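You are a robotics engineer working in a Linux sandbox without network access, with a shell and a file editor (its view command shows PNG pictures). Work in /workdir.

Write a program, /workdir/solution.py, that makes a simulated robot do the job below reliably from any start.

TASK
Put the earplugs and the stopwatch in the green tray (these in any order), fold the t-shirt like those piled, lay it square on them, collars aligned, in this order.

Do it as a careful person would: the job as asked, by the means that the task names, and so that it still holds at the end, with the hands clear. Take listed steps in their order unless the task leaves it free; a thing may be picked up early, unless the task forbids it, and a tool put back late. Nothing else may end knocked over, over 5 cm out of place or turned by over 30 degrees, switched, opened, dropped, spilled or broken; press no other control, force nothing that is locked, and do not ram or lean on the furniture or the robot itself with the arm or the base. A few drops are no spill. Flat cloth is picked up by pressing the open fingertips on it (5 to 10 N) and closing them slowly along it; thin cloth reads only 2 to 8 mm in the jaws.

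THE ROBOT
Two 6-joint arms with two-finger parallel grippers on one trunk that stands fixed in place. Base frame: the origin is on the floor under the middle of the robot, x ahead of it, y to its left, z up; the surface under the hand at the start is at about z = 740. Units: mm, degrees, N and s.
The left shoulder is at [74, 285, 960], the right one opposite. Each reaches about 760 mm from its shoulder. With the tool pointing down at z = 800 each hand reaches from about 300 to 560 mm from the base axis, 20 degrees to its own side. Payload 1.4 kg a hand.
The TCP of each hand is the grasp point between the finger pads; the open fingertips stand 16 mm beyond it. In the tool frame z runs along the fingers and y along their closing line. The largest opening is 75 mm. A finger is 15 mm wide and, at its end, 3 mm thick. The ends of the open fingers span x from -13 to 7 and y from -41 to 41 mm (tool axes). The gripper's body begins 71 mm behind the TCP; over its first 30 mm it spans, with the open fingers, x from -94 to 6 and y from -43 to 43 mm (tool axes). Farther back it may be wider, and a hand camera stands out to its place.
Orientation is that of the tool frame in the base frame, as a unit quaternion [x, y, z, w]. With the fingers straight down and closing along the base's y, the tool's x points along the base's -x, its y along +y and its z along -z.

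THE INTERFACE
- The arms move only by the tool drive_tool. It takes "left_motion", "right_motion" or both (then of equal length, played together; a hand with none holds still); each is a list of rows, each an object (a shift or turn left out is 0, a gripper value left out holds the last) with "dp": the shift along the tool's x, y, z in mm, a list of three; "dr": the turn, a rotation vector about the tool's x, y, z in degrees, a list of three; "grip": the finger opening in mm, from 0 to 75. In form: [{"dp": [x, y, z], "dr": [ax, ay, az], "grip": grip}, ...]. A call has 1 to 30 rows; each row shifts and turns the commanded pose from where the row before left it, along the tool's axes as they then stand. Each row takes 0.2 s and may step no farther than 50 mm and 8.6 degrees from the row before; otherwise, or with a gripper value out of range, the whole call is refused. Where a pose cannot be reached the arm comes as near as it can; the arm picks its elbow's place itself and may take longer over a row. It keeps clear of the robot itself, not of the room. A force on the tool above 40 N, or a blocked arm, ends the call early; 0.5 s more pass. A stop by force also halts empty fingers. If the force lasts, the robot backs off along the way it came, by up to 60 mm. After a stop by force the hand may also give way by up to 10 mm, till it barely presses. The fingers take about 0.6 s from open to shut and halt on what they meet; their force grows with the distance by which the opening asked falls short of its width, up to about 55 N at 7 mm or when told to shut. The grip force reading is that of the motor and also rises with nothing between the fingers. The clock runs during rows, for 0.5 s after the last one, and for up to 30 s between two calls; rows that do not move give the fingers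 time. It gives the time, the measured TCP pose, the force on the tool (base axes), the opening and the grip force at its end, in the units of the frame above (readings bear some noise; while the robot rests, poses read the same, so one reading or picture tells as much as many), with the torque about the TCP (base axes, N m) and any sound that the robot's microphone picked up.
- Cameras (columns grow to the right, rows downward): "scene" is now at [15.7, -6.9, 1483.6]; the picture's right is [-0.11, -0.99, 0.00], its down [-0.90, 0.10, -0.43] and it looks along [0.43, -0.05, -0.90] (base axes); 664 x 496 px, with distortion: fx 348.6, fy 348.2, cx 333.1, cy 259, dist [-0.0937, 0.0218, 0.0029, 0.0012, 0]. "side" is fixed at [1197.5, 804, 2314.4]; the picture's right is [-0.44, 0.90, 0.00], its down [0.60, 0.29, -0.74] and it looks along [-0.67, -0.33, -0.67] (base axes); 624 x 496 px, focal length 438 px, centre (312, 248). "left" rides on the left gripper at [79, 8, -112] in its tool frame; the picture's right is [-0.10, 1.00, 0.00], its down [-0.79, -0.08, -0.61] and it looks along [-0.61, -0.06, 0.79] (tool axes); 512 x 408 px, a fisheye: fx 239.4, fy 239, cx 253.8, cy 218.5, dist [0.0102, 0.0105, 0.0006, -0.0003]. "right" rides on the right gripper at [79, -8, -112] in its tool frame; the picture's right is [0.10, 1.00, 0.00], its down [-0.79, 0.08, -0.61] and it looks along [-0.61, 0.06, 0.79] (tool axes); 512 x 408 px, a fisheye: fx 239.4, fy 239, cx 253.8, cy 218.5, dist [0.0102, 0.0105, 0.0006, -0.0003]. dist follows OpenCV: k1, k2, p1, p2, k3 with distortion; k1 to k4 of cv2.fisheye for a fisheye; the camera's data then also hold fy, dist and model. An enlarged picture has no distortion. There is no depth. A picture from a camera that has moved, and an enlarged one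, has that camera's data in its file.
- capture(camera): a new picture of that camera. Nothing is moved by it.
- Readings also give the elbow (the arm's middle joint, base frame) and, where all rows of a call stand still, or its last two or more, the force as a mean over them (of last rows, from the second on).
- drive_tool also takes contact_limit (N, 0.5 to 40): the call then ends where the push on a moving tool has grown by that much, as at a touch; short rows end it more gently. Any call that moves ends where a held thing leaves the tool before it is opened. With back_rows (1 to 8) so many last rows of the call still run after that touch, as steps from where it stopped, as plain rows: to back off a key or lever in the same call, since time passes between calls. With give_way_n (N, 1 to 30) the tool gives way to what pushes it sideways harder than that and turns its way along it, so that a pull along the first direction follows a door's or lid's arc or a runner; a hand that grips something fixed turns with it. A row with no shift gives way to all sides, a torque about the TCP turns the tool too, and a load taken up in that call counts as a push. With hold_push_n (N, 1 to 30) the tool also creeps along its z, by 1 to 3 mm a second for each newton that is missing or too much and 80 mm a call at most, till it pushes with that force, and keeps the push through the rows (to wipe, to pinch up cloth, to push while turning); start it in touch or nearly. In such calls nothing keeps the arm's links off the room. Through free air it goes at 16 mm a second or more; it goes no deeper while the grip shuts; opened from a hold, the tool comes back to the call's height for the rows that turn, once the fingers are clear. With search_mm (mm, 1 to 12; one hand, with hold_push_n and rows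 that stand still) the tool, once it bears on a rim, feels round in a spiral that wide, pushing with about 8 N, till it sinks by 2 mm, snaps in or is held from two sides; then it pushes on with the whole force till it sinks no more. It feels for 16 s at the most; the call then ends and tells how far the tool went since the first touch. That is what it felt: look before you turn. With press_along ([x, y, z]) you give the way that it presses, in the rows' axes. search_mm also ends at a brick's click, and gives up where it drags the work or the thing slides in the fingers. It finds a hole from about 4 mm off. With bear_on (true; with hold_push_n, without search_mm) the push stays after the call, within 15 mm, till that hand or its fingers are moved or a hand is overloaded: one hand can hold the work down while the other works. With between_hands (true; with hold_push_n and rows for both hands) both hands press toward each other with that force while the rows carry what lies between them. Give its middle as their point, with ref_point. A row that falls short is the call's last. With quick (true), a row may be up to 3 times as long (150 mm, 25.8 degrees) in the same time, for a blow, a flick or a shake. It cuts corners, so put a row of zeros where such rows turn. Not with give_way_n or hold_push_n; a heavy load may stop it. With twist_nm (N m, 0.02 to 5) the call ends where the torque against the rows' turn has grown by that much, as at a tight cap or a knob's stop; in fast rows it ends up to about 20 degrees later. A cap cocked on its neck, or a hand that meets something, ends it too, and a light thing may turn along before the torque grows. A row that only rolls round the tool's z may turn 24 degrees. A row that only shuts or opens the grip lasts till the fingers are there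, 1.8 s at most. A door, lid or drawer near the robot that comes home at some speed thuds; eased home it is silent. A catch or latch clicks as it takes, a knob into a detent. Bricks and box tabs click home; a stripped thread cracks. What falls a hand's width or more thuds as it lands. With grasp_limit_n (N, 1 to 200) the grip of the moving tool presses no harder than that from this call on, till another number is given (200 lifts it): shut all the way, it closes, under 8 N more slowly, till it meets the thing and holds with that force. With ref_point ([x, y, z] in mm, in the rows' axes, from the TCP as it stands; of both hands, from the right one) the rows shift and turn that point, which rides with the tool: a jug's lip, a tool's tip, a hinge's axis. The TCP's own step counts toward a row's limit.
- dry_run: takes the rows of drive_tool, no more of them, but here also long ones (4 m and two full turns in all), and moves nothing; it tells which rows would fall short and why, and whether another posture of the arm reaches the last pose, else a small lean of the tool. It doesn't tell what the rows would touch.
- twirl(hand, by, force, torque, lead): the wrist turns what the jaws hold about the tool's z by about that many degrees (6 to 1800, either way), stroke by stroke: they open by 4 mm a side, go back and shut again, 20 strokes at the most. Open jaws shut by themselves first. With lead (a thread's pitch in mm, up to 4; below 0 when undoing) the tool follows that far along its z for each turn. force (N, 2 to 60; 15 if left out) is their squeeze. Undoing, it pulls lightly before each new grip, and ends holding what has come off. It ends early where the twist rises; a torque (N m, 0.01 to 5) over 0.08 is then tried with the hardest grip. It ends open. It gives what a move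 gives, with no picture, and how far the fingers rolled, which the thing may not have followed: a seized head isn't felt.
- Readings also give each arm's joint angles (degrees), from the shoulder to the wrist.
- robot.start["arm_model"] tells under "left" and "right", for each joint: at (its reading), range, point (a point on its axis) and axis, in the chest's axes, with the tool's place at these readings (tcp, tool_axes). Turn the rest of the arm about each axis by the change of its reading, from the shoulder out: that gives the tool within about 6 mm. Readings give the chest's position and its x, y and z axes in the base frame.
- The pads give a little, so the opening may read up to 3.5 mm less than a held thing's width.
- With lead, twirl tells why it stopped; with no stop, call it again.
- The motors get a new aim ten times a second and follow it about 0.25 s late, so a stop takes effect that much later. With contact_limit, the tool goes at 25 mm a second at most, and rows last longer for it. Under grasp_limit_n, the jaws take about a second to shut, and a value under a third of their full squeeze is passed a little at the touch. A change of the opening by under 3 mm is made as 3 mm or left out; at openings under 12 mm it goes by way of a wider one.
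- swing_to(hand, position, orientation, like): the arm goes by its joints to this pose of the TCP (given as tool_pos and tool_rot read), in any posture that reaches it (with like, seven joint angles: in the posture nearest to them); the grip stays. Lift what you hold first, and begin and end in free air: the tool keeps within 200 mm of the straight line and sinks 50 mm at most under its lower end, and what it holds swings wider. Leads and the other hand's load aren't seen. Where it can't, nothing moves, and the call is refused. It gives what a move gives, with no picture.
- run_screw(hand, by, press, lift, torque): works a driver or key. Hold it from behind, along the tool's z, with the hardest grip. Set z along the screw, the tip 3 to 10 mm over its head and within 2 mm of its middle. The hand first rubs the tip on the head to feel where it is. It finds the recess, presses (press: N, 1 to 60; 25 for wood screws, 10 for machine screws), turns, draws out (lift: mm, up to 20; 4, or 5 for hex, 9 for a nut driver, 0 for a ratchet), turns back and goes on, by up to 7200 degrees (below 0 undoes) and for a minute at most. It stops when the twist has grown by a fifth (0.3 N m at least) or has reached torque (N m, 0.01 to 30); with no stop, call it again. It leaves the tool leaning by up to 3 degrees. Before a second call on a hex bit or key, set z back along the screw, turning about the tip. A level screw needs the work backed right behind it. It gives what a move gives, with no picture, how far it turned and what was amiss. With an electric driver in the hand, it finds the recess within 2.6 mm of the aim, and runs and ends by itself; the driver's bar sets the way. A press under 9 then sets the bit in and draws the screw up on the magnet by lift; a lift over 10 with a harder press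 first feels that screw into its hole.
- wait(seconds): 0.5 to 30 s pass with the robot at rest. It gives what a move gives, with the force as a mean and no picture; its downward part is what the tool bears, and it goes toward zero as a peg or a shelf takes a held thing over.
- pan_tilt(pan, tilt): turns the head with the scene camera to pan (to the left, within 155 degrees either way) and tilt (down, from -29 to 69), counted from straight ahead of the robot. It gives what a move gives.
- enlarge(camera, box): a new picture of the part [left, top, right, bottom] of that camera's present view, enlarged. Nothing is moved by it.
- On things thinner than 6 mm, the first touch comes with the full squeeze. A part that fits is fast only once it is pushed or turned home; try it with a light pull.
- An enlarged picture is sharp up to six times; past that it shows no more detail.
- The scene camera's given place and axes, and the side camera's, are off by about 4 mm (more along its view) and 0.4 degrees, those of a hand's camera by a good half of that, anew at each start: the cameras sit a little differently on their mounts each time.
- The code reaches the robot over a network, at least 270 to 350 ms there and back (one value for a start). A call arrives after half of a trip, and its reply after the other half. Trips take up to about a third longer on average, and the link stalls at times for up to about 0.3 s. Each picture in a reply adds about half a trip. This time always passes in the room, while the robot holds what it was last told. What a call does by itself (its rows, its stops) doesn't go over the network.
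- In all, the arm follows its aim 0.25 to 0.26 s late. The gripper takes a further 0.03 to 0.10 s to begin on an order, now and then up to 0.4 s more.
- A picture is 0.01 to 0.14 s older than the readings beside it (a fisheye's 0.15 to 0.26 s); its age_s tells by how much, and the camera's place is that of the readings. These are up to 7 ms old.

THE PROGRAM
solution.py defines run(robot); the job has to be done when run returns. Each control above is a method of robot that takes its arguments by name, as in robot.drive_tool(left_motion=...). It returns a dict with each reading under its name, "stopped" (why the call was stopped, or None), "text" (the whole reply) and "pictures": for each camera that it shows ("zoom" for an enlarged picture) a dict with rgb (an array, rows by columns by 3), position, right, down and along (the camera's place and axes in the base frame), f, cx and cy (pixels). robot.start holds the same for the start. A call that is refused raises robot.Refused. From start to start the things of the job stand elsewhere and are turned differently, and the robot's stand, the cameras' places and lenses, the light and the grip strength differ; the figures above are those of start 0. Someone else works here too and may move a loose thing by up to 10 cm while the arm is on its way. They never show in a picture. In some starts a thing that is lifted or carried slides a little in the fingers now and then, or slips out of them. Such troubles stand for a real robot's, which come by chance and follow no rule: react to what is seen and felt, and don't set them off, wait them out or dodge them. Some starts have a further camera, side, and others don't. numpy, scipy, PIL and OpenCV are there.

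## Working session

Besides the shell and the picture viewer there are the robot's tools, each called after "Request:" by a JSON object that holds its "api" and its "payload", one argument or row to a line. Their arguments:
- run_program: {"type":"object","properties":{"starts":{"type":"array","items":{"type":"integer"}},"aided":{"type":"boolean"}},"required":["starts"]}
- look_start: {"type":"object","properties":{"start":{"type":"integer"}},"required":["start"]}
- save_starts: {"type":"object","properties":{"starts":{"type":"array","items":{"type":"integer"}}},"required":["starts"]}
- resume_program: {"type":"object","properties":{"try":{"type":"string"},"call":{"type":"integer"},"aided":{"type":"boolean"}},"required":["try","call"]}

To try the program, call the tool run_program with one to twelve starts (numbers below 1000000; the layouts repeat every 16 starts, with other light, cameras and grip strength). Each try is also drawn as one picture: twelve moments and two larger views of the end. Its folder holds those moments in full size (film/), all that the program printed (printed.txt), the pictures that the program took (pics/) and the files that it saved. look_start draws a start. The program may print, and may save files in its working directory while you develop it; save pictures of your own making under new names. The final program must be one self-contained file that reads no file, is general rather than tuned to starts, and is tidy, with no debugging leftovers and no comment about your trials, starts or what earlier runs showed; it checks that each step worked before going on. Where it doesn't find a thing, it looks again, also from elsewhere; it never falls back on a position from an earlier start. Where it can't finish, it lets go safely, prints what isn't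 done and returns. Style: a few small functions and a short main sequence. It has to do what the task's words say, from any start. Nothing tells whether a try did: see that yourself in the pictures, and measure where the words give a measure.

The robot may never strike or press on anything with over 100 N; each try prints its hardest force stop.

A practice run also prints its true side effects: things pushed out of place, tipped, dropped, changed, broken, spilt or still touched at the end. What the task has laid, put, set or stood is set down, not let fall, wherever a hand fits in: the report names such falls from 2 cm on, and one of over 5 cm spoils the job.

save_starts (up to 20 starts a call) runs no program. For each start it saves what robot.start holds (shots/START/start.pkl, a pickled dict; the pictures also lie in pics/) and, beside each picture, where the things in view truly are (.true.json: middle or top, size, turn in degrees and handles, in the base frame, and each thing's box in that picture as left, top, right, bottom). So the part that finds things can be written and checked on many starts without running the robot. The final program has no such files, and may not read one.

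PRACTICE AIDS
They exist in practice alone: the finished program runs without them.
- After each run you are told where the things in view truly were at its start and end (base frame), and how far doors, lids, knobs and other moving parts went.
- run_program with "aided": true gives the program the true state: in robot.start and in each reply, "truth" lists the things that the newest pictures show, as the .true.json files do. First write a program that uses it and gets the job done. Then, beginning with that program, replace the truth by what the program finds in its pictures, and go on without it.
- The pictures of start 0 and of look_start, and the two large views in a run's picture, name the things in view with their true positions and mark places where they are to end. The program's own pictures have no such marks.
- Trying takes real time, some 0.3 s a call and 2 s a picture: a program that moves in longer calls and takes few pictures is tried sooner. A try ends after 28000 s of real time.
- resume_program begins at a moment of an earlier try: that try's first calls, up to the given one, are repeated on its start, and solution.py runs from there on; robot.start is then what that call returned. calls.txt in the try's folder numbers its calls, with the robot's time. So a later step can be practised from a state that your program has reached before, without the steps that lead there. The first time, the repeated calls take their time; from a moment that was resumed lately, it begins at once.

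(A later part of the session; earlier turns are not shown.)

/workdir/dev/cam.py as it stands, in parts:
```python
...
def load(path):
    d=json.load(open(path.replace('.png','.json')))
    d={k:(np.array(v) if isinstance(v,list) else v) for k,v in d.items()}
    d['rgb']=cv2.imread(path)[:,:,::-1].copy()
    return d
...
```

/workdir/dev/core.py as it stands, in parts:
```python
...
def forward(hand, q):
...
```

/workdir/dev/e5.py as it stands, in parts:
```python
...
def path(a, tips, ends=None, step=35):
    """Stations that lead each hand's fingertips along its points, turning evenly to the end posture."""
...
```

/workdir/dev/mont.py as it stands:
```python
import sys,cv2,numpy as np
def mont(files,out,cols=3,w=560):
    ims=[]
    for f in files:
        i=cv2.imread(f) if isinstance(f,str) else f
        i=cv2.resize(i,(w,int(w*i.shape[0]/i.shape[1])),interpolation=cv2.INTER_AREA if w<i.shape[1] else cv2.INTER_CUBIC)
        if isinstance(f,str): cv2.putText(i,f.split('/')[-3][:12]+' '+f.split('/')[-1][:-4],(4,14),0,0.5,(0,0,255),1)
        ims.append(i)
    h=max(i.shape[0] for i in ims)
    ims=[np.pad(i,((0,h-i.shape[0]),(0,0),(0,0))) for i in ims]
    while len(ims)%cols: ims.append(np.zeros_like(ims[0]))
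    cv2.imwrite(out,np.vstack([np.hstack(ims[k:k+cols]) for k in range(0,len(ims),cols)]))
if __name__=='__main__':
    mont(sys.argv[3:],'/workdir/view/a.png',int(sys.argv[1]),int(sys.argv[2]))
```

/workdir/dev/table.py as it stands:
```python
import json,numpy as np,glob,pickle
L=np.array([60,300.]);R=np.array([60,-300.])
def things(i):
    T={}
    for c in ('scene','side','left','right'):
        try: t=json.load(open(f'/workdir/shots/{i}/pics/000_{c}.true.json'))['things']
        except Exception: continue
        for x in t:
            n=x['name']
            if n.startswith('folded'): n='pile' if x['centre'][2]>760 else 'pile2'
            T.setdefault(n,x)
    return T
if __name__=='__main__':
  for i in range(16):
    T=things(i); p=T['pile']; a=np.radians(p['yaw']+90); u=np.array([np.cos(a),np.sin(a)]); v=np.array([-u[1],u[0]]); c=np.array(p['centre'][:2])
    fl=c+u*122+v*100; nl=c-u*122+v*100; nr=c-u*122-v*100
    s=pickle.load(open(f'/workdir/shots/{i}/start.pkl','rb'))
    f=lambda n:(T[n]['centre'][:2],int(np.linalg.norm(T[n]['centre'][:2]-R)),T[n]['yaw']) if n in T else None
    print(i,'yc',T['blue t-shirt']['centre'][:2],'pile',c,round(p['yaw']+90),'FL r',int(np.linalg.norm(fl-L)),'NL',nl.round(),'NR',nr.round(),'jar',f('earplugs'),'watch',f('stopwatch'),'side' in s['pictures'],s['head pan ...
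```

Request:
{"api": "run_program", "payload": {
  "starts": [0,2,13,14,4,7,12,5,9,15,3,6],
  "aided": true
}}

```text
start 0: the program ran to its end; ended at 98 s after 44 calls; force stops 0; side effects: none; picture: runs/007_start0/film.png
truly, at the start (base frame, mm): earplugs middle [576.0, -532.0, 762.0], turned -110.0 degrees; odds tray top [505.0, 320.0, 744.0], turned 0.0 degrees; stopwatch middle [500.0, -392.0, 750.0], turned 13.0 degrees; blue t-shirt middle [444.0, -70.0, 742.0], its own corners (two of the hem, then the upper outer ends) [[191.0, -261.0, 742.0], [178.0, 103.0, 742.0], [561.0, 209.0, 743.0], [580.0, -340.0, 743.0]], the middle of its top edge [668.0, -62.0, 742.0], 100% lying open; folded blue t-shirt middle [303.0, -453.0, 771.0], turned -89.0 degrees; folded blue t-shirt middle [312.0, -460.0, 750.0], turned -91.0 degrees; green tray middle [505.0, 320.0, 757.0], turned 0.0 degrees
truly, at the end (base frame, mm): earplugs middle [576.0, -532.0, 762.0], turned -110.0 degrees; odds tray top [505.0, 320.0, 744.0], turned 0.0 degrees; stopwatch middle [500.0, -392.0, 750.0], turned 13.0 degrees; blue t-shirt middle [360.0, -467.0, 801.0], its own corners (two of the hem, then the upper outer ends) [[333.0, -530.0, 783.0], [361.0, -416.0, 783.0], [412.0, -430.0, 786.0], [371.0, -452.0, 790.0]], the middle of its top edge [449.0, -371.0, 744.0], 21% lying open; folded blue t-shirt middle [303.0, -453.0, 771.0], turned -89.0 degrees; folded blue t-shirt middle [312.0, -460.0, 750.0], turned -91.0 degrees; green tray middle [505.0, 320.0, 757.0], turned 0.0 degrees
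plate 0 (np.float64(162.0), "the arm would meet the robot's body")
plate 75 (np.float64(194.0), "the arm would meet the robot's body")
l y12 l14 t12 err [-3.  5.] at [3. 0. 3.] F 12 gap [2.8]
end [('y9 l34 t-18', [-7.0, 5.0, 7.0], 2.8)]
edge [429.  41. 742.] -0.4 6
l y-0 l6 t-0 err [-18.   6.] at [-3. -0.  3.] F 12 gap [6.7]
pull 99 end [('y-7 l41 t-42', [1.0, 11.0, 6.0], 3.2)]
strip [423. -83. 742.] [ 423. -245.  742.] -4.4 -12.2 56 72 len 459
apart 24 l y-98 l36 t-98 err [ 19. -52.] at [ -2. -10.  10.] F 16 r y-98 l20 t82 err [ 1. -4.] at [8. 9. 1.] F 9 gap [0.0, 4.6]
apart 70 [('y-79 l67 t-74', [-4.0, 10.0, 5.0], 0.0), ('y-95 l22 t24', [-4.0, 1.0, -2.0], 4.4)]
apart 100 end [('y-179 l75 t-136', [10.0, -1.0, 11.0], 0.0), ('y-89 l20 t91', [5.0, -1.0, 6.0], 4.6)]

start 2: the program ran to its end; ended at 93 s after 44 calls; force stops 2, the hardest at 51 N; side effects: none; picture: runs/007_start2/film.png
truly, at the start (base frame, mm): earplugs middle [679.0, -493.0, 762.0], turned -138.0 degrees; odds tray top [505.0, 320.0, 744.0], turned 0.0 degrees; stopwatch middle [545.0, -482.0, 750.0], turned -63.0 degrees; blue t-shirt middle [444.0, -70.0, 742.0], its own corners (two of the hem, then the upper outer ends) [[191.0, -261.0, 742.0], [178.0, 103.0, 742.0], [561.0, 209.0, 743.0], [580.0, -340.0, 743.0]], the middle of its top edge [668.0, -62.0, 742.0], 100% lying open; folded blue t-shirt middle [316.0, -426.0, 771.0], turned -98.0 degrees; folded blue t-shirt middle [325.0, -442.0, 750.0], turned -101.0 degrees
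truly, at the end (base frame, mm): earplugs middle [679.0, -493.0, 762.0], turned -138.0 degrees; odds tray top [505.0, 320.0, 744.0], turned 0.0 degrees; stopwatch middle [545.0, -482.0, 750.0], turned -63.0 degrees; blue t-shirt middle [439.0, -122.0, 748.0], its own corners (two of the hem, then the upper outer ends) [[204.0, -143.0, 742.0], [194.0, -174.0, 742.0], [543.0, -105.0, 745.0], [574.0, -220.0, 741.0]], the middle of its top edge [646.0, -142.0, 742.0], 48% lying open; folded blue t-shirt middle [316.0, -426.0, 771.0], turned -98.0 degrees; folded blue t-shirt middle [325.0, -442.0, 750.0], turned -101.0 degrees; green tray middle [505.0, 320.0, 757.0], turned 0.0 degrees
l y12 l14 t12 err [-2.  1.] at [ 3. -2. -0.] F 12 gap [2.4]
end [('y9 l33 t-16', [-8.0, 7.0, 3.0], 2.4)]
edge [418.  45. 742.] -2.4 5
apart 61 l y-6 l36 t-6 err [1. 1.] at [ 8. -7.  0.] F 5 r y174 l2 t-6 err [ 1. -3.] at [5. 2. 2.] F 17 gap [6.1, 6.1]
pull 165 apart 55 end [('y-16 l54 t-23', [-3.0, 1.0, 2.0], 5.8), ('y151 l12 t-154', [2.0, -1.0, 4.0], 3.7)]
strip [417. -15. 742.] [ 417. -202.  742.] -2.5 -0.7 2 8 len 492
apart 70 STOP press stopped in row 10 (left hand): the force on the tool passed its limit at 51 N (the readings are from after the stop); the commanded pose is now the measured one []
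l y-92 l36 t-92 err [ 177. -100.] at [-3.  2. -1.] F 3 r y-92 l20 t88 err [4. 0.] at [9. 7. 7.] F 3 STOP close stopped in row 2 (left hand): the force on the tool passed its limit at 49 N (the readings are from after the stop); the commanded pose is now the measured one []
gap [18.7, 14.3]
apart 112 [('y-95 l44 t-90', [-0.0, -4.0, 2.0], 21.8), ('y-107 l24 t25', [-2.0, 3.0, 5.0], 18.4)]
SHORT left [  54. -234.  803.] 72.5
SHORT left [  97. -240.  840.] 32.7
SHORT left [  54. -234.  803.] 72.5
apart -22 STOP lay None ['left hand out of reach, approached as far as the arm can: row 14 (row 14: the arm would meet the other arm; short by 5.0 mm and 1.0 degrees)']
end [('y-90 l28 t-90', [-0.0, -0.0, 0.0], 21.8), ('y-102 l28 t60', [-0.0, 0.0, -0.0], 18.4)]

start 13: the program ran to its end; ended at 92 s after 39 calls; force stops 0; side effects: none; picture: runs/007_start13/film.png
truly, at the start (base frame, mm): earplugs middle [772.0, -371.0, 762.0], turned 26.0 degrees; odds tray top [505.0, 320.0, 744.0], turned 0.0 degrees; stopwatch middle [550.0, -468.0, 750.0], turned -4.0 degrees; blue t-shirt middle [444.0, -70.0, 742.0], its own corners (two of the hem, then the upper outer ends) [[191.0, -261.0, 742.0], [178.0, 103.0, 742.0], [561.0, 209.0, 743.0], [580.0, -340.0, 743.0]], the middle of its top edge [668.0, -62.0, 742.0], 100% lying open; folded blue t-shirt middle [327.0, -453.0, 771.0], turned -91.0 degrees; folded blue t-shirt middle [336.0, -462.0, 750.0], turned -94.0 degrees; green tray middle [505.0, 320.0, 757.0], turned 0.0 degrees
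truly, at the end (base frame, mm): earplugs middle [772.0, -371.0, 762.0], turned 26.0 degrees; odds tray top [505.0, 320.0, 744.0], turned 0.0 degrees; stopwatch middle [550.0, -468.0, 750.0], turned -4.0 degrees; blue t-shirt middle [357.0, -383.0, 790.0], its own corners (two of the hem, then the upper outer ends) [[375.0, -346.0, 780.0], [381.0, -335.0, 766.0], [344.0, -272.0, 758.0], [402.0, -398.0, 782.0]], the middle of its top edge [449.0, -358.0, 780.0], 29% lying open; folded blue t-shirt middle [327.0, -453.0, 771.0], turned -91.0 degrees; folded blue t-shirt middle [336.0, -462.0, 750.0], turned -94.0 degrees; green tray middle [505.0, 320.0, 757.0], turned 0.0 degrees; plug-on coil middle [162.0, -1010.0, 753.0], turned -90.0 degrees
l y12 l12 t12 err [-7. -4.] at [ 1. -4.  1.] F 12 gap [2.8]
end [('y9 l31 t-19', [-5.0, 5.0, 8.0], 2.8)]
edge [422.  33. 742.] 0.2 7
apart 55 STOP press None ['left hand out of reach, approached as far as the arm can: row 3 (row 3: the arm would meet the other arm; short by 17.0 mm and 0.0 degrees)']
l y-4 l44 t-4 err [ 72. -24.] at [19. -2. 11.] F 0 r y-20 l12 t160 err [0. 3.] at [ 1.  4. 24.] F 2 STOP close None ['left hand out of reach, approached as far as the arm can: row 1 (row 1: the arm would meet the other arm; short by 23.0 mm and 0.0 degrees)']
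gap [29.6, 30.0]
pull 177 apart 55 end [('y-7 l47 t-9', [-5.0, 1.0, 6.0], 29.6), ('y-21 l11 t149', [-9.0, -2.0, -4.0], 30.0)]
strip [402. 182. 742.] [ 402. -117.  742.] 8.7 -4.6 13 37 len 462
r y92 l8 t92 err [  9. -54.] at [ 5. -1.  3.] F 17 gap [2.8]
[('y90 l17 t20', [-7.0, -2.0, -7.0], 2.4)]
end [('y87 l9 t142', [2.0, -0.0, -4.0], 2.4)]

start 14: the program ran to its end; ended at 94 s after 40 calls; force stops 0; side effects: none; picture: runs/007_start14/film.png
truly, at the start (base frame, mm): earplugs middle [535.0, -560.0, 762.0], turned 6.0 degrees; odds tray top [505.0, 320.0, 744.0], turned 0.0 degrees; stopwatch middle [537.0, -395.0, 750.0], turned -138.0 degrees; blue t-shirt middle [444.0, -70.0, 742.0], its own corners (two of the hem, then the upper outer ends) [[191.0, -261.0, 742.0], [178.0, 103.0, 742.0], [561.0, 209.0, 743.0], [580.0, -340.0, 743.0]], the middle of its top edge [668.0, -62.0, 742.0], 100% lying open; folded blue t-shirt middle [300.0, -392.0, 771.0], turned -90.0 degrees; folded blue t-shirt middle [309.0, -401.0, 750.0], turned -93.0 degrees; green tray middle [505.0, 320.0, 757.0], turned 0.0 degrees
truly, at the end (base frame, mm): earplugs middle [535.0, -560.0, 762.0], turned 6.0 degrees; odds tray top [505.0, 320.0, 744.0], turned 0.0 degrees; stopwatch middle [537.0, -395.0, 750.0], turned -138.0 degrees; blue t-shirt middle [367.0, -399.0, 792.0], its own corners (two of the hem, then the upper outer ends) [[344.0, -302.0, 783.0], [295.0, -407.0, 783.0], [417.0, -500.0, 773.0], [466.0, -329.0, 741.0]], the middle of its top edge [477.0, -384.0, 742.0], 28% lying open; folded blue t-shirt middle [300.0, -392.0, 771.0], turned -90.0 degrees; folded blue t-shirt middle [309.0, -401.0, 750.0], turned -93.0 degrees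; green tray middle [505.0, 320.0, 757.0], turned 0.0 degrees
l y12 l10 t12 err [-8.  5.] at [-2. -2. -0.] F 12 gap [3.4]
end [('y9 l33 t-23', [-9.0, 6.0, 2.0], 3.4)]
edge [422.  50. 742.] -2.4 52
l y-2 l4 t-2 err [-16.  10.] at [-2. -2.  5.] F 14 gap [1.5]
pull 123 end [('y-1 l34 t-50', [-2.0, 10.0, 3.0], 1.1)]
strip [410. -23. 742.] [ 410. -175.  742.] 0.9 -13.7 51 103 len 474
apart 48 l y-96 l36 t-96 err [-2. -1.] at [ 0. -4.  9.] F 18 r y-96 l14 t84 err [ 3. -1.] at [19. 11.  6.] F 13 gap [0.0, 6.8]
apart 59 [('y-76 l75 t-71', [-3.0, -0.0, 13.0], 0.0), ('y-96 l19 t15', [-4.0, -1.0, -2.0], 3.0)]
apart 89 end [('y-116 l60 t-127', [7.0, -2.0, 8.0], 0.0), ('y-90 l14 t90', [9.0, 0.0, 8.0], 3.0)]

start 4: the program ran to its end; ended at 91 s after 39 calls; force stops 0; side effects: none; picture: runs/007_start4/film.png
truly, at the start (base frame, mm): earplugs middle [573.0, -492.0, 762.0], turned 88.0 degrees; odds tray top [505.0, 370.0, 744.0], turned 0.0 degrees; stopwatch middle [549.0, -407.0, 750.0], turned 6.0 degrees; blue t-shirt middle [444.0, -20.0, 742.0], its own corners (two of the hem, then the upper outer ends) [[191.0, -211.0, 742.0], [178.0, 153.0, 742.0], [561.0, 259.0, 743.0], [580.0, -290.0, 743.0]], the middle of its top edge [668.0, -12.0, 742.0], 100% lying open; folded blue t-shirt middle [306.0, -377.0, 771.0], turned -85.0 degrees; folded blue t-shirt middle [320.0, -381.0, 750.0], turned -87.0 degrees
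truly, at the end (base frame, mm): earplugs middle [573.0, -492.0, 762.0], turned 88.0 degrees; odds tray top [505.0, 370.0, 744.0], turned 0.0 degrees; stopwatch middle [549.0, -407.0, 750.0], turned 6.0 degrees; blue t-shirt middle [314.0, -407.0, 797.0], its own corners (two of the hem, then the upper outer ends) [[402.0, -308.0, 783.0], [324.0, -453.0, 785.0], [412.0, -482.0, 767.0], [443.0, -323.0, 772.0]], the middle of its top edge [408.0, -364.0, 783.0], 26% lying open; folded blue t-shirt middle [306.0, -377.0, 771.0], turned -85.0 degrees; folded blue t-shirt middle [320.0, -381.0, 750.0], turned -87.0 degrees; green tray middle [505.0, 370.0, 757.0], turned 0.0 degrees; plug-on coil middle [162.0, -960.0, 753.0], turned -90.0 degrees; plug-on coil middle [162.0, -1015.0, 753.0], turned -82.0 degrees
l y12 l14 t12 err [ 2. -2.] at [ 2. -4.  1.] F 13 gap [2.9]
end [('y9 l30 t-10', [-6.0, 2.0, 11.0], 2.9)]
edge [434. 100. 742.] -7.0 38
STOP hover stopped in row 30 (left hand): the arm was blocked (arm near the other arm); the commanded pose is now the measured one ['left hand out of reach, approached as far as the arm can: row 30 (row 30: the arm would meet the other arm; short by 19.0 mm and 2.0 degrees)', 'right hand out of reach, approached as far as the arm can: row 30 (row 30: the arm would meet the other arm; short by 26.0 mm and 6.0 degrees)']
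apart 66 l y-7 l34 t-7 err [-1.  4.] at [10. -3.  6.] F 6 r y177 l14 t-3 err [ 1. 15.] at [ 4.  5. -1.] F 7 gap [3.9, 3.4]
pull 110 apart 55 end [('y-14 l56 t-30', [-10.0, 14.0, 1.0], 3.9), ('y150 l16 t-143', [-5.0, 0.0, 8.0], 3.4)]
strip [422.  -9. 742.] [ 422. -209.  742.] -6.4 -4.9 2 13 len 482
r y84 l0 t84 err [10.  7.] at [-2.  2. -1.] F 13 gap [4.8]
[('y97 l12 t-13', [-9.0, -7.0, -5.0], 4.6)]
end [('y31 l43 t148', [-7.0, 0.0, 4.0], 4.2)]

start 7: the program ran to its end; ended at 93 s after 43 calls; force stops 0; side effects: lab tee is still touched; picture: runs/007_start7/film.png
truly, at the start (base frame, mm): earplugs middle [561.0, -399.0, 762.0], turned 136.0 degrees; odds tray top [505.0, 370.0, 744.0], turned 0.0 degrees; stopwatch middle [697.0, -322.0, 750.0], turned 90.0 degrees; blue t-shirt middle [444.0, -20.0, 742.0], its own corners (two of the hem, then the upper outer ends) [[191.0, -211.0, 742.0], [178.0, 153.0, 742.0], [561.0, 259.0, 743.0], [580.0, -290.0, 743.0]], the middle of its top edge [668.0, -12.0, 742.0], 100% lying open; folded blue t-shirt middle [303.0, -379.0, 771.0], turned -80.0 degrees; folded blue t-shirt middle [316.0, -377.0, 750.0], turned -82.0 degrees
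truly, at the end (base frame, mm): earplugs middle [561.0, -399.0, 762.0], turned 136.0 degrees; odds tray top [505.0, 370.0, 744.0], turned 0.0 degrees; stopwatch middle [697.0, -322.0, 750.0], turned 90.0 degrees; blue t-shirt middle [281.0, -387.0, 798.0], its own corners (two of the hem, then the upper outer ends) [[380.0, -372.0, 787.0], [302.0, -477.0, 791.0], [361.0, -469.0, 782.0], [377.0, -393.0, 789.0]], the middle of its top edge [396.0, -307.0, 790.0], 28% lying open; folded blue t-shirt middle [299.0, -381.0, 771.0], turned -78.0 degrees; folded blue t-shirt middle [313.0, -379.0, 750.0], turned -80.0 degrees; green tray middle [505.0, 370.0, 757.0], turned 0.0 degrees; plug-on coil middle [162.0, -960.0, 753.0], turned -90.0 degrees
l y12 l10 t12 err [-1.  3.] at [ 1.  0. -0.] F 13 gap [4.4]
end [('y11 l23 t-16', [-11.0, 8.0, 1.0], 3.3)]
edge [422.  94. 742.] -1.8 4
apart 53 l y-6 l38 t-6 err [ 27. -18.] at [ 12. -11.   2.] F 5 r y-30 l12 t150 err [ -0. -11.] at [-3. -0.  5.] F 15 gap [3.0, 7.4]
pull 116 apart 55 end [('y-16 l55 t-24', [-1.0, 2.0, 7.0], 3.0), ('y-30 l12 t150', [5.0, 8.0, 2.0], 4.4)]
strip [418. -20. 742.] [ 418. -193.  742.] 0.1 -1.3 9 28 len 485
apart 38 l y-91 l36 t-91 err [ 0. -0.] at [  9. -12.   6.] F 9 r y-91 l14 t89 err [68. 35.] at [ 9. 14.  2.] F 18 gap [4.1, 3.3]
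apart 85 [('y-70 l67 t-66', [-5.0, 1.0, 3.0], 3.7), ('y-84 l17 t14', [-1.0, 1.0, -1.0], 3.3)]
apart 55 end [('y-16 l36 t-91', [8.0, -3.0, 20.0], 3.7), ('y-80 l14 t100', [8.0, 1.0, 6.0], 3.0)]

start 12: the program ran to its end; ended at 93 s after 40 calls; force stops 0; side effects: none; picture: runs/007_start12/film.png
truly, at the start (base frame, mm): earplugs middle [708.0, -354.0, 762.0], turned -62.0 degrees; odds tray top [505.0, 370.0, 744.0], turned 0.0 degrees; stopwatch middle [534.0, -364.0, 750.0], turned -90.0 degrees; blue t-shirt middle [444.0, -20.0, 742.0], its own corners (two of the hem, then the upper outer ends) [[191.0, -211.0, 742.0], [178.0, 153.0, 742.0], [561.0, 259.0, 743.0], [580.0, -290.0, 743.0]], the middle of its top edge [668.0, -12.0, 742.0], 100% lying open; folded blue t-shirt middle [297.0, -413.0, 771.0], turned -94.0 degrees; folded blue t-shirt middle [306.0, -425.0, 750.0], turned -96.0 degrees; green tray middle [505.0, 370.0, 757.0], turned 0.0 degrees
truly, at the end (base frame, mm): earplugs middle [708.0, -354.0, 762.0], turned -62.0 degrees; odds tray top [505.0, 370.0, 744.0], turned 0.0 degrees; stopwatch middle [534.0, -364.0, 750.0], turned -90.0 degrees; blue t-shirt middle [361.0, -421.0, 790.0], its own corners (two of the hem, then the upper outer ends) [[395.0, -347.0, 797.0], [242.0, -360.0, 787.0], [420.0, -408.0, 780.0], [367.0, -312.0, 741.0]], the middle of its top edge [474.0, -381.0, 757.0], 29% lying open; folded blue t-shirt middle [297.0, -413.0, 771.0], turned -94.0 degrees; folded blue t-shirt middle [306.0, -425.0, 750.0], turned -96.0 degrees; green tray middle [505.0, 370.0, 757.0], turned 0.0 degrees; plug-on coil middle [162.0, -960.0, 753.0], turned -90.0 degrees
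l y12 l12 t12 err [0. 4.] at [ 1. -1.  2.] F 13 gap [3.3]
end [('y12 l24 t-11', [-3.0, 4.0, 12.0], 3.3)]
edge [426. 101. 742.] -1.1 6
l y-1 l0 t-1 err [-6.  5.] at [-4.  0.  2.] F 12 gap [3.7]
pull 60 end [('y1 l31 t-53', [-1.0, 9.0, 3.0], 3.7)]
strip [400.  -8. 742.] [ 400. -165.  742.] 3.3 -17.9 39 21 len 418
apart 34 l y-97 l36 t-97 err [-0. 20.] at [ 14. -13.  12.] F 12 r y-93 l20 t87 err [2. 3.] at [17. 16.  5.] F 12 gap [4.1, 1.9]
apart 55 [('y-71 l88 t-71', [-0.0, 4.0, 13.0], 3.7), ('y-100 l22 t23', [-2.0, -1.0, -0.0], 1.9)]
apart 61 end [('y-104 l57 t-107', [8.0, -3.0, 16.0], 3.7), ('y-90 l20 t90', [7.0, -1.0, 5.0], 1.9)]

start 5: the program ran to its end; ended at 96 s after 43 calls; force stops 0; side effects: none; picture: runs/007_start5/film.png
truly, at the start (base frame, mm): earplugs middle [577.0, -360.0, 762.0], turned -34.0 degrees; odds tray top [555.0, 370.0, 744.0], turned 0.0 degrees; stopwatch middle [571.0, -466.0, 750.0], turned -107.0 degrees; blue t-shirt middle [494.0, -20.0, 742.0], its own corners (two of the hem, then the upper outer ends) [[241.0, -211.0, 742.0], [228.0, 153.0, 742.0], [611.0, 259.0, 743.0], [630.0, -290.0, 743.0]], the middle of its top edge [718.0, -12.0, 742.0], 100% lying open; folded blue t-shirt middle [360.0, -378.0, 771.0], turned -95.0 degrees; folded blue t-shirt middle [369.0, -391.0, 750.0], turned -98.0 degrees
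truly, at the end (base frame, mm): earplugs middle [577.0, -360.0, 762.0], turned -34.0 degrees; odds tray top [555.0, 370.0, 744.0], turned 0.0 degrees; stopwatch middle [571.0, -466.0, 750.0], turned -107.0 degrees; blue t-shirt middle [378.0, -364.0, 796.0], its own corners (two of the hem, then the upper outer ends) [[475.0, -205.0, 742.0], [434.0, -455.0, 783.0], [345.0, -453.0, 782.0], [459.0, -326.0, 802.0]], the middle of its top edge [496.0, -350.0, 766.0], 32% lying open; folded blue t-shirt middle [360.0, -378.0, 771.0], turned -95.0 degrees; folded blue t-shirt middle [369.0, -391.0, 750.0], turned -98.0 degrees; plug-on coil middle [212.0, -960.0, 753.0], turned -90.0 degrees; green tray middle [555.0, 370.0, 757.0], turned 0.0 degrees
l y12 l22 t12 err [-5. -9.] at [ 8. -2. -6.] F 6 gap [3.4]
end [('y11 l38 t-4', [-9.0, 4.0, -3.0], 3.4)]
edge [476.  91. 742.] -3.0 4
STOP hover None ['left hand out of reach, approached as far as the arm can: row 29 (row 29: the arm would meet the other arm; short by 13.0 mm and 1.0 degrees)']
apart 42 l y-7 l44 t-7 err [-21.  -8.] at [ 14.  -4. -11.] F 2 r y173 l14 t-7 err [-1. -8.] at [17.  3.  8.] F 13 gap [4.2, 5.0]
pull 119 apart 55 end [('y4 l65 t-25', [-1.0, 6.0, -34.0], 4.0), ('y158 l20 t-24', [18.0, 3.0, 9.0], 5.0)]
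strip [488. -24. 742.] [ 488. -204.  742.] -1.7 -8.9 2 14 len 496
apart 70 l y-91 l46 t-91 err [ 0. -0.] at [20. -7. -1.] F 6 r y-95 l14 t85 err [19. -7.] at [ 7.  3. -2.] F 9 gap [1.9, 4.0]
apart 75 [('y-71 l83 t-70', [12.0, 2.0, 10.0], 1.9), ('y-101 l21 t17', [12.0, 6.0, 12.0], 3.8)]
apart 70 end [('y-91 l46 t-91', [30.0, -14.0, 17.0], 1.9), ('y-95 l14 t85', [23.0, -8.0, 15.0], 3.8)]

start 9: the program ran to its end; ended at 88 s after 38 calls; force stops 0; side effects: none; picture: runs/007_start9/film.png
truly, at the start (base frame, mm): earplugs middle [708.0, -242.0, 762.0], turned -101.0 degrees; odds tray top [505.0, 470.0, 744.0], turned 0.0 degrees; stopwatch middle [533.0, -452.0, 750.0], turned 119.0 degrees; blue t-shirt middle [444.0, 80.0, 742.0], its own corners (two of the hem, then the upper outer ends) [[191.0, -111.0, 742.0], [178.0, 253.0, 742.0], [561.0, 359.0, 743.0], [580.0, -190.0, 743.0]], the middle of its top edge [668.0, 88.0, 742.0], 100% lying open; folded blue t-shirt middle [307.0, -261.0, 771.0], turned -84.0 degrees; folded blue t-shirt middle [321.0, -264.0, 750.0], turned -87.0 degrees; plug-on coil middle [162.0, -860.0, 753.0], turned -90.0 degrees
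truly, at the end (base frame, mm): earplugs middle [708.0, -242.0, 762.0], turned -101.0 degrees; odds tray top [505.0, 470.0, 744.0], turned 0.0 degrees; stopwatch middle [533.0, -452.0, 750.0], turned 119.0 degrees; blue t-shirt middle [347.0, -228.0, 782.0], its own corners (two of the hem, then the upper outer ends) [[307.0, -217.0, 783.0], [165.0, -110.0, 762.0], [472.0, -257.0, 771.0], [428.0, -306.0, 782.0]], the middle of its top edge [472.0, -205.0, 742.0], 35% lying open; plug-on coil middle [162.0, -860.0, 753.0], turned -90.0 degrees; green tray middle [505.0, 470.0, 757.0], turned 0.0 degrees; plug-on coil middle [162.0, -915.0, 753.0], turned -82.0 degrees; folded blue t-shirt middle [307.0, -261.0, 771.0], turned -84.0 degrees; folded blue t-shirt middle [321.0, -264.0, 750.0], turned -87.0 degrees; plug-on coil middle [162.0, -973.0, 753.0], turned -96.0 degrees
l y13 l8 t13 err [-9. -6.] at [ 1. -2. -3.] F 11 gap [2.9]
end [('y12 l19 t-10', [-5.0, 3.0, 9.0], 2.9)]
edge [419. 176. 742.] 1.5 2
l y1 l0 t1 err [-16. -16.] at [-5. -1.  2.] F 12 gap [5.2]
pull 141 end [('y1 l7 t-43', [1.0, 3.0, 13.0], 3.4)]
strip [396.  66. 742.] [ 396. -104.  742.] 1.8 -18.0 54 23 len 410
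apart 24 l y-98 l36 t-98 err [ 39. -70.] at [ 10. -18.   6.] F 18 r y-78 l4 t102 err [ -6. -18.] at [8. 9. 1.] F 11 gap [7.6, 2.3]
apart 76 [('y-84 l38 t-82', [1.0, -3.0, 16.0], 4.8), ('y-66 l15 t13', [-3.0, -1.0, -1.0], 2.3)]
SHORT left [ 164. -125.  803.] 12.2
SHORT left [ 164. -125.  803.] 12.2
apart 70 STOP lay None ["left hand out of reach, approached as far as the arm can: row 18 (row 18: the arm would meet the robot's body; short by 9.0 mm and 3.0 degrees)"]
end [('y-13 l63 t-149', [0.0, -0.0, 0.0], 4.6), ('y-65 l5 t113', [0.0, 0.0, -0.0], 2.1)]

start 15: the program ran to its end; ended at 89 s after 41 calls; force stops 0; side effects: none; picture: runs/007_start15/film.png
truly, at the start (base frame, mm): earplugs middle [689.0, -348.0, 762.0], turned 107.0 degrees; odds tray top [505.0, 470.0, 744.0], turned 0.0 degrees; stopwatch middle [464.0, -489.0, 750.0], turned 71.0 degrees; blue t-shirt middle [444.0, 80.0, 742.0], its own corners (two of the hem, then the upper outer ends) [[191.0, -111.0, 742.0], [178.0, 253.0, 742.0], [561.0, 359.0, 743.0], [580.0, -190.0, 743.0]], the middle of its top edge [668.0, 88.0, 742.0], 100% lying open; folded blue t-shirt middle [335.0, -284.0, 771.0], turned -107.0 degrees; folded blue t-shirt middle [341.0, -295.0, 750.0], turned -110.0 degrees; plug-on coil middle [162.0, -860.0, 753.0], turned -90.0 degrees; plug-on coil middle [162.0, -915.0, 753.0], turned -82.0 degrees
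truly, at the end (base frame, mm): earplugs middle [689.0, -348.0, 762.0], turned 107.0 degrees; odds tray top [505.0, 470.0, 744.0], turned 0.0 degrees; stopwatch middle [464.0, -489.0, 750.0], turned 71.0 degrees; blue t-shirt middle [456.0, 136.0, 754.0], its own corners (two of the hem, then the upper outer ends) [[534.0, 232.0, 761.0], [340.0, 134.0, 758.0], [438.0, 127.0, 751.0], [246.0, 59.0, 743.0]], the middle of its top edge [525.0, 49.0, 742.0], 30% lying open; plug-on coil middle [162.0, -860.0, 753.0], turned -90.0 degrees; green tray middle [505.0, 470.0, 757.0], turned 0.0 degrees; plug-on coil middle [162.0, -915.0, 753.0], turned -82.0 degrees; folded blue t-shirt middle [338.0, -276.0, 771.0], turned -103.0 degrees; folded blue t-shirt middle [345.0, -294.0, 750.0], turned -107.0 degrees; plug-on coil middle [162.0, -973.0, 753.0], turned -96.0 degrees
l y12 l8 t12 err [4. 1.] at [ 3. -2. -0.] F 12 gap [4.1]
end [('y12 l14 t-3', [-7.0, 2.0, 5.0], 4.1)]
edge [420. 184. 742.] 0.2 4
STOP hover None ['left hand out of reach, approached as far as the arm can: row 25 (row 25: the arm would meet the other arm; short by 10.0 mm and 1.0 degrees)', 'right hand out of reach, approached as far as the arm can: row 25 (row 25: the arm would meet the other arm; short by 28.0 mm and 1.0 degrees)']
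apart 30 STOP press None ["right hand out of reach, approached as far as the arm can: row 7 (row 7: the arm would meet the robot's body; short by 7.0 mm and 0.0 degrees)"]
l y0 l28 t0 err [-5. -1.] at [18. -1. -1.] F 13 r y-28 l14 t152 err [0. 2.] at [-0.  7.  4.] F 10 STOP close None ["right hand out of reach, approached as far as the arm can: row 1 (row 1: the arm would meet the robot's body; short by 43.0 mm and 4.0 degrees)"]
gap [29.7, 29.9]
pull 133 apart 55 end [('y-2 l45 t-10', [-13.0, 3.0, -20.0], 29.9), ('y-29 l18 t140', [-9.0, -14.0, -4.0], 29.9)]
strip [402. 150. 742.] [ 402. -321.  742.] -22.7 32.6 116 99 len 450
apart 525 l y-85 l36 t-85 err [   0. -121.] at [-5. -4.  3.] F 27 r y-85 l20 t95 err [10. -8.] at [ -6. -13.  27.] F 16 gap [3.7, 0.0]
apart 525 [('y-88 l54 t-65', [-11.0, -3.0, -75.0], 3.5), ('y-122 l30 t-2', [-8.0, 8.0, 47.0], 0.0)]
apart 494 end [('y-107 l36 t-107', [-41.0, 3.0, -37.0], 3.5), ('y-107 l20 t73', [-1.0, -16.0, 48.0], 0.0)]

start 3: the program ran to its end; ended at 80 s after 35 calls; force stops 0; side effects: none; picture: runs/007_start3/film.png
truly, at the start (base frame, mm): earplugs middle [624.0, -451.0, 762.0], turned -145.0 degrees; odds tray top [505.0, 470.0, 744.0], turned 0.0 degrees; stopwatch middle [536.0, -267.0, 750.0], turned 127.0 degrees; blue t-shirt middle [444.0, 80.0, 742.0], its own corners (two of the hem, then the upper outer ends) [[191.0, -111.0, 742.0], [178.0, 253.0, 742.0], [561.0, 359.0, 743.0], [580.0, -190.0, 743.0]], the middle of its top edge [668.0, 88.0, 742.0], 100% lying open; folded blue t-shirt middle [308.0, -247.0, 771.0], turned -92.0 degrees; folded blue t-shirt middle [317.0, -258.0, 750.0], turned -95.0 degrees; plug-on coil middle [162.0, -860.0, 753.0], turned -90.0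 degrees
truly, at the end (base frame, mm): earplugs middle [624.0, -451.0, 762.0], turned -145.0 degrees; odds tray top [505.0, 470.0, 744.0], turned 0.0 degrees; stopwatch middle [536.0, -267.0, 750.0], turned 127.0 degrees; blue t-shirt middle [369.0, -208.0, 788.0], its own corners (two of the hem, then the upper outer ends) [[415.0, -130.0, 754.0], [288.0, -246.0, 783.0], [384.0, -252.0, 784.0], [340.0, -139.0, 741.0]], the middle of its top edge [511.0, -225.0, 742.0], 30% lying open; plug-on coil middle [162.0, -860.0, 753.0], turned -90.0 degrees; green tray middle [505.0, 470.0, 757.0], turned 0.0 degrees; plug-on coil middle [162.0, -915.0, 753.0], turned -82.0 degrees; folded blue t-shirt middle [308.0, -247.0, 771.0], turned -92.0 degrees; plug-on coil middle [162.0, -973.0, 753.0], turned -96.0 degrees; folded blue t-shirt middle [317.0, -258.0, 750.0], turned -95.0 degrees
l y12 l10 t12 err [ -5. -14.] at [ 1. -2.  2.] F 13 gap [3.5]
end [('y12 l16 t-0', [-9.0, 2.0, 5.0], 3.5)]
edge [423. 195. 742.] -5.2 16
l y-5 l0 t-5 err [-1. -1.] at [ 2. -2.  2.] F 14 gap [1.6]
pull 127 end [('y-5 l5 t-49', [0.0, 4.0, 3.0], 1.2)]
strip [404.  89. 742.] [404. -93. 742.] -4.4 -17.6 49 74 len 434
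r y79 l0 t79 err [ 2. -9.] at [ 1. -4.  3.] F 14 gap [5.1]
[('y89 l14 t10', [6.0, 0.0, -6.0], 4.3)]
end [('y87 l33 t-174', [6.0, -3.0, 5.0], 4.3)]

start 6: the program ran to its end; ended at 85 s after 39 calls; force stops 0; side effects: none; picture: runs/007_start6/film.png
truly, at the start (base frame, mm): earplugs middle [702.0, -249.0, 762.0], turned -159.0 degrees; odds tray top [505.0, 470.0, 744.0], turned 0.0 degrees; stopwatch middle [543.0, -313.0, 750.0], turned -127.0 degrees; blue t-shirt middle [444.0, 80.0, 742.0], its own corners (two of the hem, then the upper outer ends) [[191.0, -111.0, 742.0], [178.0, 253.0, 742.0], [561.0, 359.0, 743.0], [580.0, -190.0, 743.0]], the middle of its top edge [668.0, 88.0, 742.0], 100% lying open; folded blue t-shirt middle [312.0, -266.0, 771.0], turned -88.0 degrees; folded blue t-shirt middle [322.0, -273.0, 750.0], turned -90.0 degrees
truly, at the end (base frame, mm): earplugs middle [702.0, -249.0, 762.0], turned -159.0 degrees; odds tray top [505.0, 470.0, 744.0], turned 0.0 degrees; stopwatch middle [543.0, -313.0, 750.0], turned -127.0 degrees; blue t-shirt middle [308.0, -279.0, 801.0], its own corners (two of the hem, then the upper outer ends) [[408.0, -326.0, 798.0], [392.0, -324.0, 788.0], [335.0, -224.0, 794.0], [385.0, -366.0, 796.0]], the middle of its top edge [417.0, -234.0, 783.0], 22% lying open; plug-on coil middle [162.0, -860.0, 753.0], turned -90.0 degrees; green tray middle [505.0, 470.0, 757.0], turned 0.0 degrees; plug-on coil middle [162.0, -915.0, 753.0], turned -82.0 degrees; plug-on coil middle [162.0, -973.0, 753.0], turned -96.0 degrees; folded blue t-shirt middle [312.0, -266.0, 771.0], turned -88.0 degrees; folded blue t-shirt middle [322.0, -273.0, 750.0], turned -90.0 degrees
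l y12 l10 t12 err [-1.  1.] at [ 1. -1. -0.] F 12 gap [2.7]
end [('y11 l17 t-1', [-11.0, 5.0, 2.0], 2.7)]
edge [423. 184. 742.] 1.2 3
apart 48 l y1 l28 t1 err [ 2. -2.] at [16. -5.  3.] F 10 r y-27 l16 t153 err [ 0. -2.] at [-4.  4.  9.] F 14 gap [3.0, 1.9]
pull 119 apart 55 end [('y-5 l47 t-14', [1.0, 2.0, 9.0], 3.0), ('y-27 l16 t153', [-3.0, 3.0, -1.0], 1.9)]
strip [433.  41. 742.] [ 433. -116.  742.] -2.4 -5.9 46 44 len 495
r y86 l6 t86 err [-2.  7.] at [2. 0. 3.] F 14 gap [7.2]
[('y90 l14 t31', [7.0, -1.0, -7.0], 7.2)]
end [('y92 l6 t105', [5.0, -4.0, 3.0], 7.2)]
```

```bash
cd /workdir/dev; python3 tops.py 007 6 300 1 0 2 13 14 4 7 12 5 9 15 3 6; cp ../view/a.png ../view/b.png; python3 tops.py 007 6 300 2 0 2 13 14 4 7 12 5 9 15 3 6
```

```text
(no output)
```

View /workdir/view/b.png

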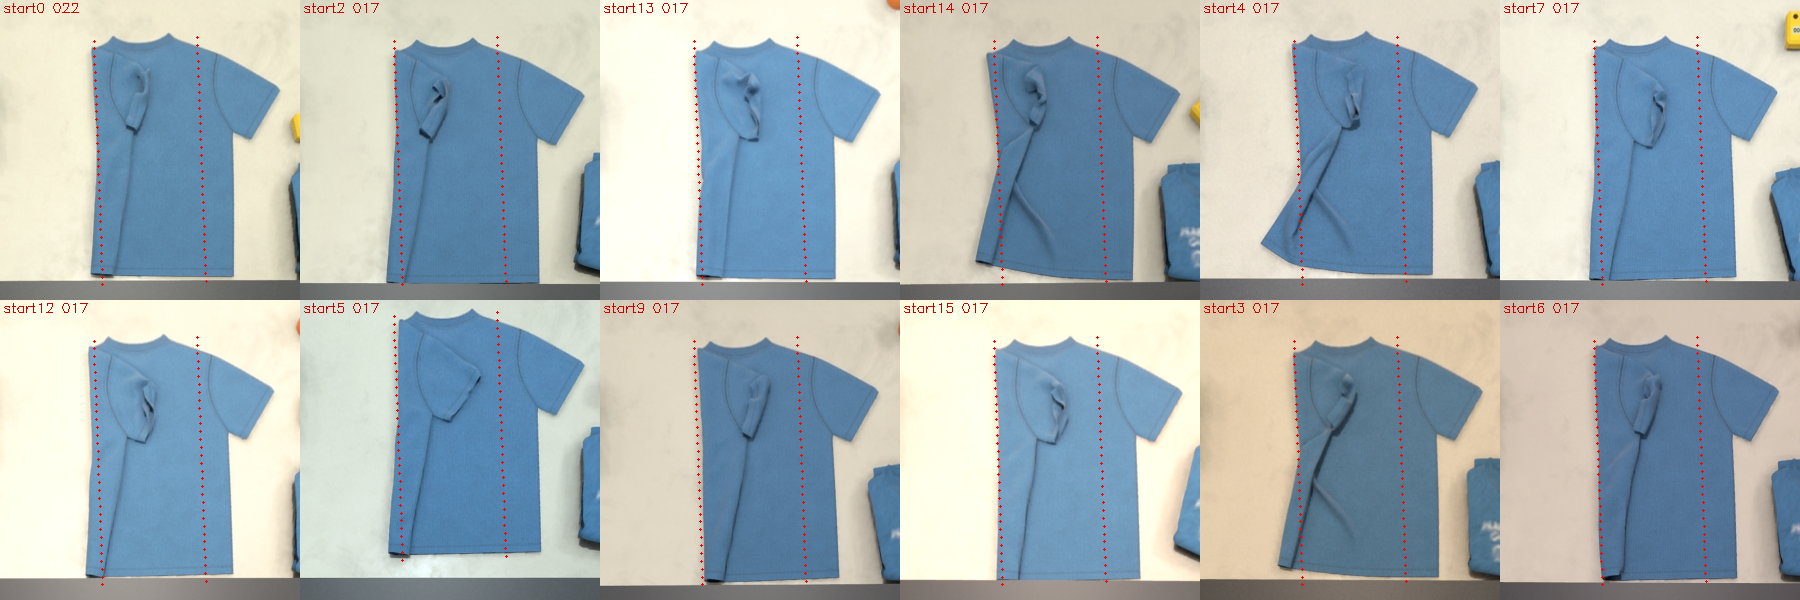

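View /workdir/view/a.png

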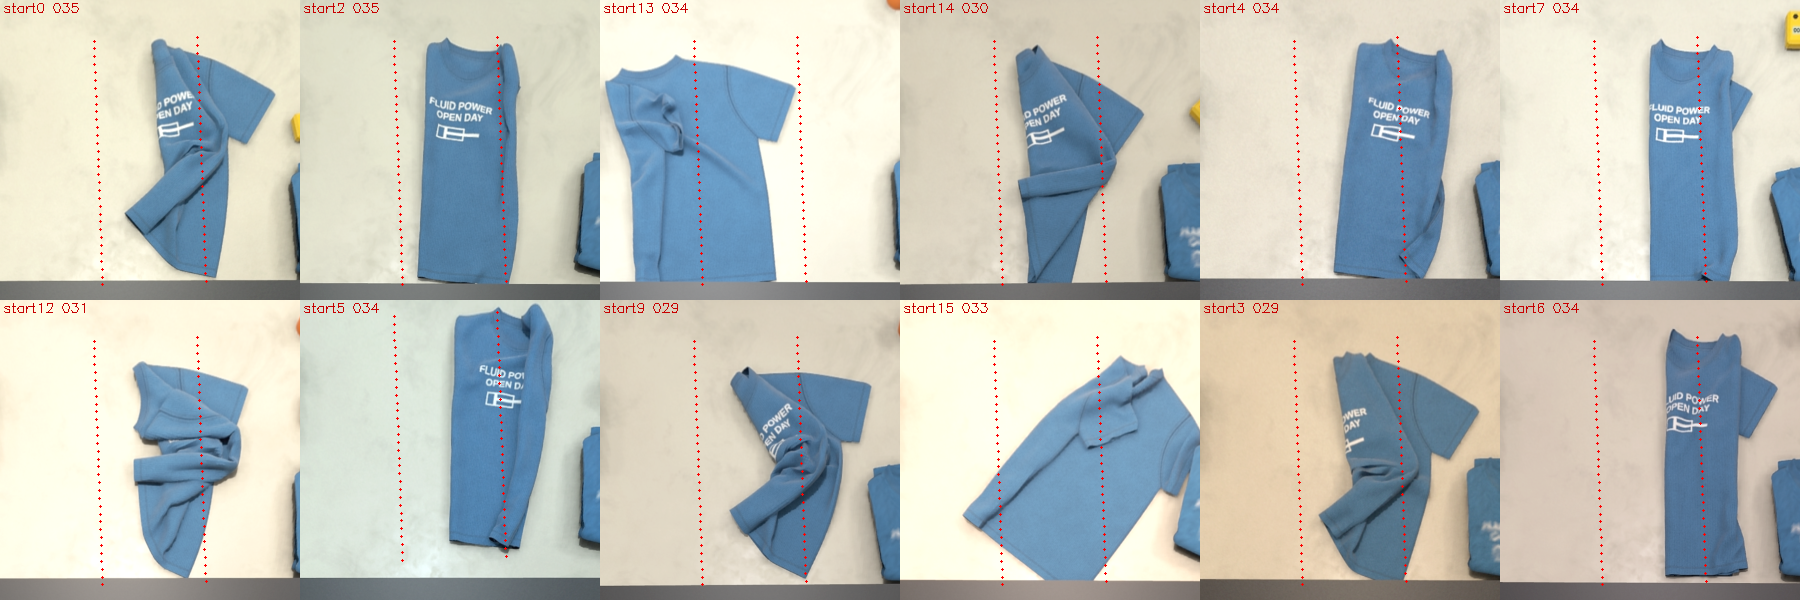

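```bash
cd /workdir/runs; for s in 4 7 5 6; do ls 007_start$s/pics/*.png | tail -8 | xargs -n1 basename | tr '\n' ' '; echo; done; F=""; for s in 4 7 5 6; do F="$F $(ls $PWD/007_start$s/pics/*_scene.png | tail -1)"; done;  for s in 4 7 5 6; do F="$F $(ls $PWD/007_start$s/pics/*_zoom.png | tail -1)"; done; python3 ../dev/mont.py 4 460 $F
```

```text
030_right.png 034_zoom.png 037_right.png 039_right.png 044_scene.png 045_zoom.png 048_right.png 051_zoom.png 
038_right.png 040_left.png 041_right.png 046_scene.png 047_zoom.png 050_left.png 051_right.png 055_zoom.png 
038_right.png 040_left.png 041_right.png 046_scene.png 047_zoom.png 050_left.png 051_right.png 055_zoom.png 
031_right.png 034_zoom.png 037_right.png 039_right.png 044_scene.png 045_zoom.png 048_right.png 051_zoom.png 
```

View /workdir/view/a.png

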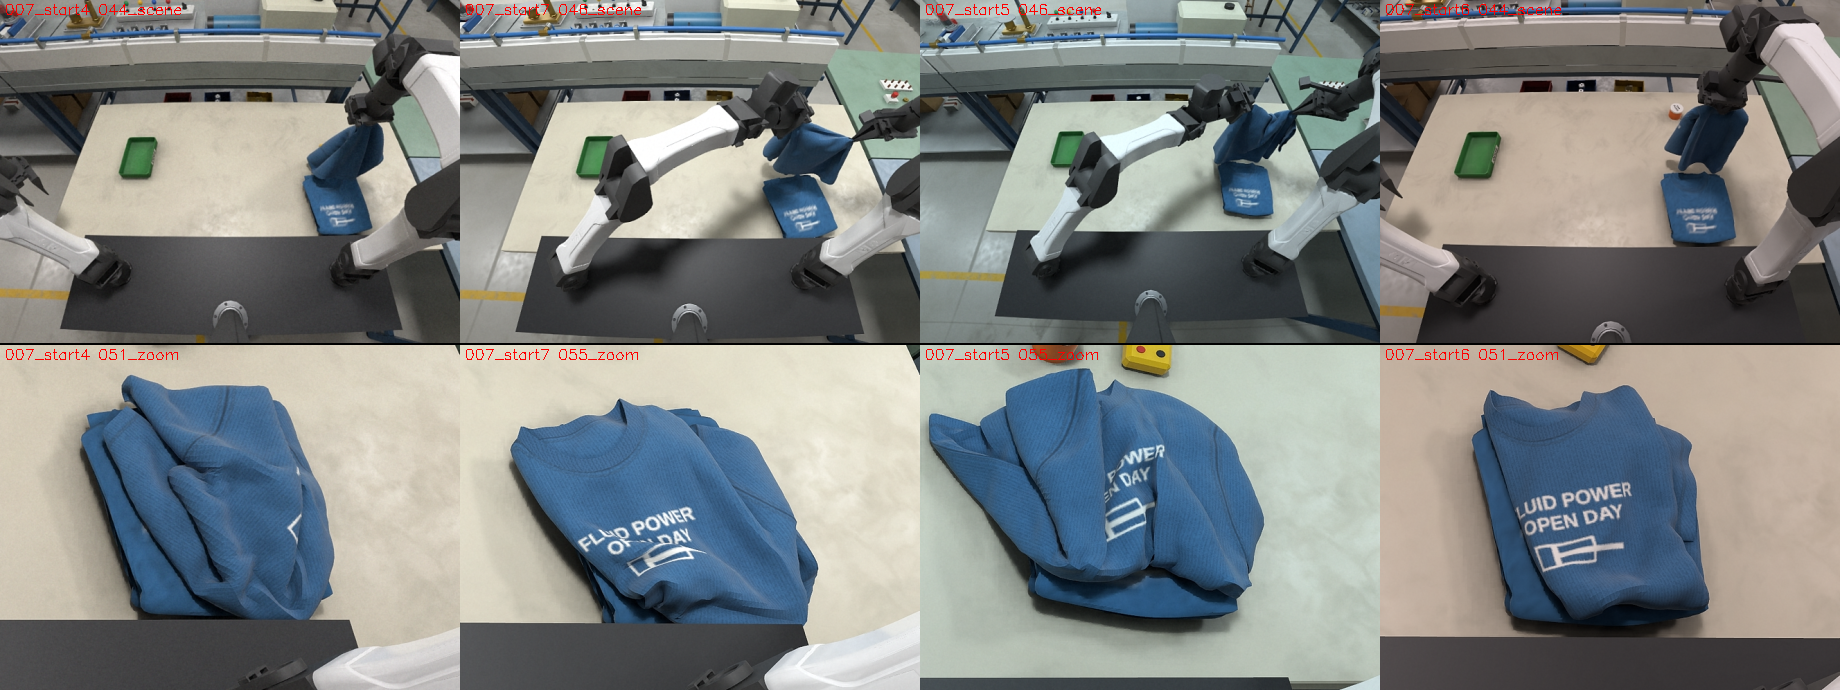

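```bash
cd /workdir/runs; ls 007_start6/film; cat 007_start6/calls.txt | cut -c1-110 | sed -n 12,40p; python3 - <<'E'
import json,sys,numpy as np
sys.path.insert(0,'/workdir/dev')
from core import *
for s in (6,2):
  for l in json.load(open(f'/workdir/runs/007_start{s}/log.json')):
    if l['tag'] in('close','page'): print(s,l['tag'],l['h'],l['t'],forward(l['h'],l['aim'])[0].round(),forward(l['h'],l['q'])[0].round())
E
```

```text
00_0s.png
01_5s.png
02_18s.png
03_25s.png
04_33s.png
05_46s.png
06_54s.png
07_67s.png
08_72s.png
09_72s.png
10_84s.png
11_85s.png
12 18.8 s capture
13 25.0 s drive_tool
14 25.4 s enlarge
15 32.7 s drive_tool
16 33.8 s drive_tool
17 34.1 s capture
18 34.6 s capture
19 37.0 s drive_tool
20 37.4 s capture
21 37.8 s capture
22 39.4 s drive_tool
23 46.3 s drive_tool
24 46.6 s capture
25 47.1 s capture
26 54.4 s drive_tool
27 54.7 s enlarge
28 60.7 s drive_tool
29 61.0 s capture
30 63.4 s drive_tool
31 63.7 s capture
32 66.7 s drive_tool
33 72.0 s drive_tool
34 72.3 s capture
35 72.7 s enlarge
36 77.4 s drive_tool
37 77.8 s capture
38 84.0 s drive_tool
39 84.3 s enlarge
6 close left 14.7 [[534. 308. 711.]] [[547. 318. 742.]]
6 close left 39.4 [[599. 170. 707.]] [[626. 175. 746.]]
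6 close right 39.4 [[228. 153. 709.]] [[226. 183. 750.]]
6 page left 46.3 [[618. -82. 765.]] [[619. -80. 774.]]
6 page right 46.3 [[232. -91. 765.]] [[229. -88. 764.]]
6 close right 66.7 [[431. -36. 711.]] [[442. -28. 744.]]
2 close left 15.3 [[540. 165. 710.]] [[557. 168. 741.]]
2 close left 41.4 [[566.   8. 706.]] [[590.   2. 743.]]
2 close right 41.4 [[271.  11. 714.]] [[288.  34. 745.]]
2 page left 47.8 [[ 570. -177.  765.]] [[ 568. -175.  767.]]
2 page right 47.8 [[ 263. -160.  765.]] [[ 265. -161.  769.]]
2 close left 71.8 [[238.  68. 741.]] [[238.  68. 741.]]
2 close right 71.8 [[ 427. -175.  749.]] [[ 427. -175.  749.]]
```

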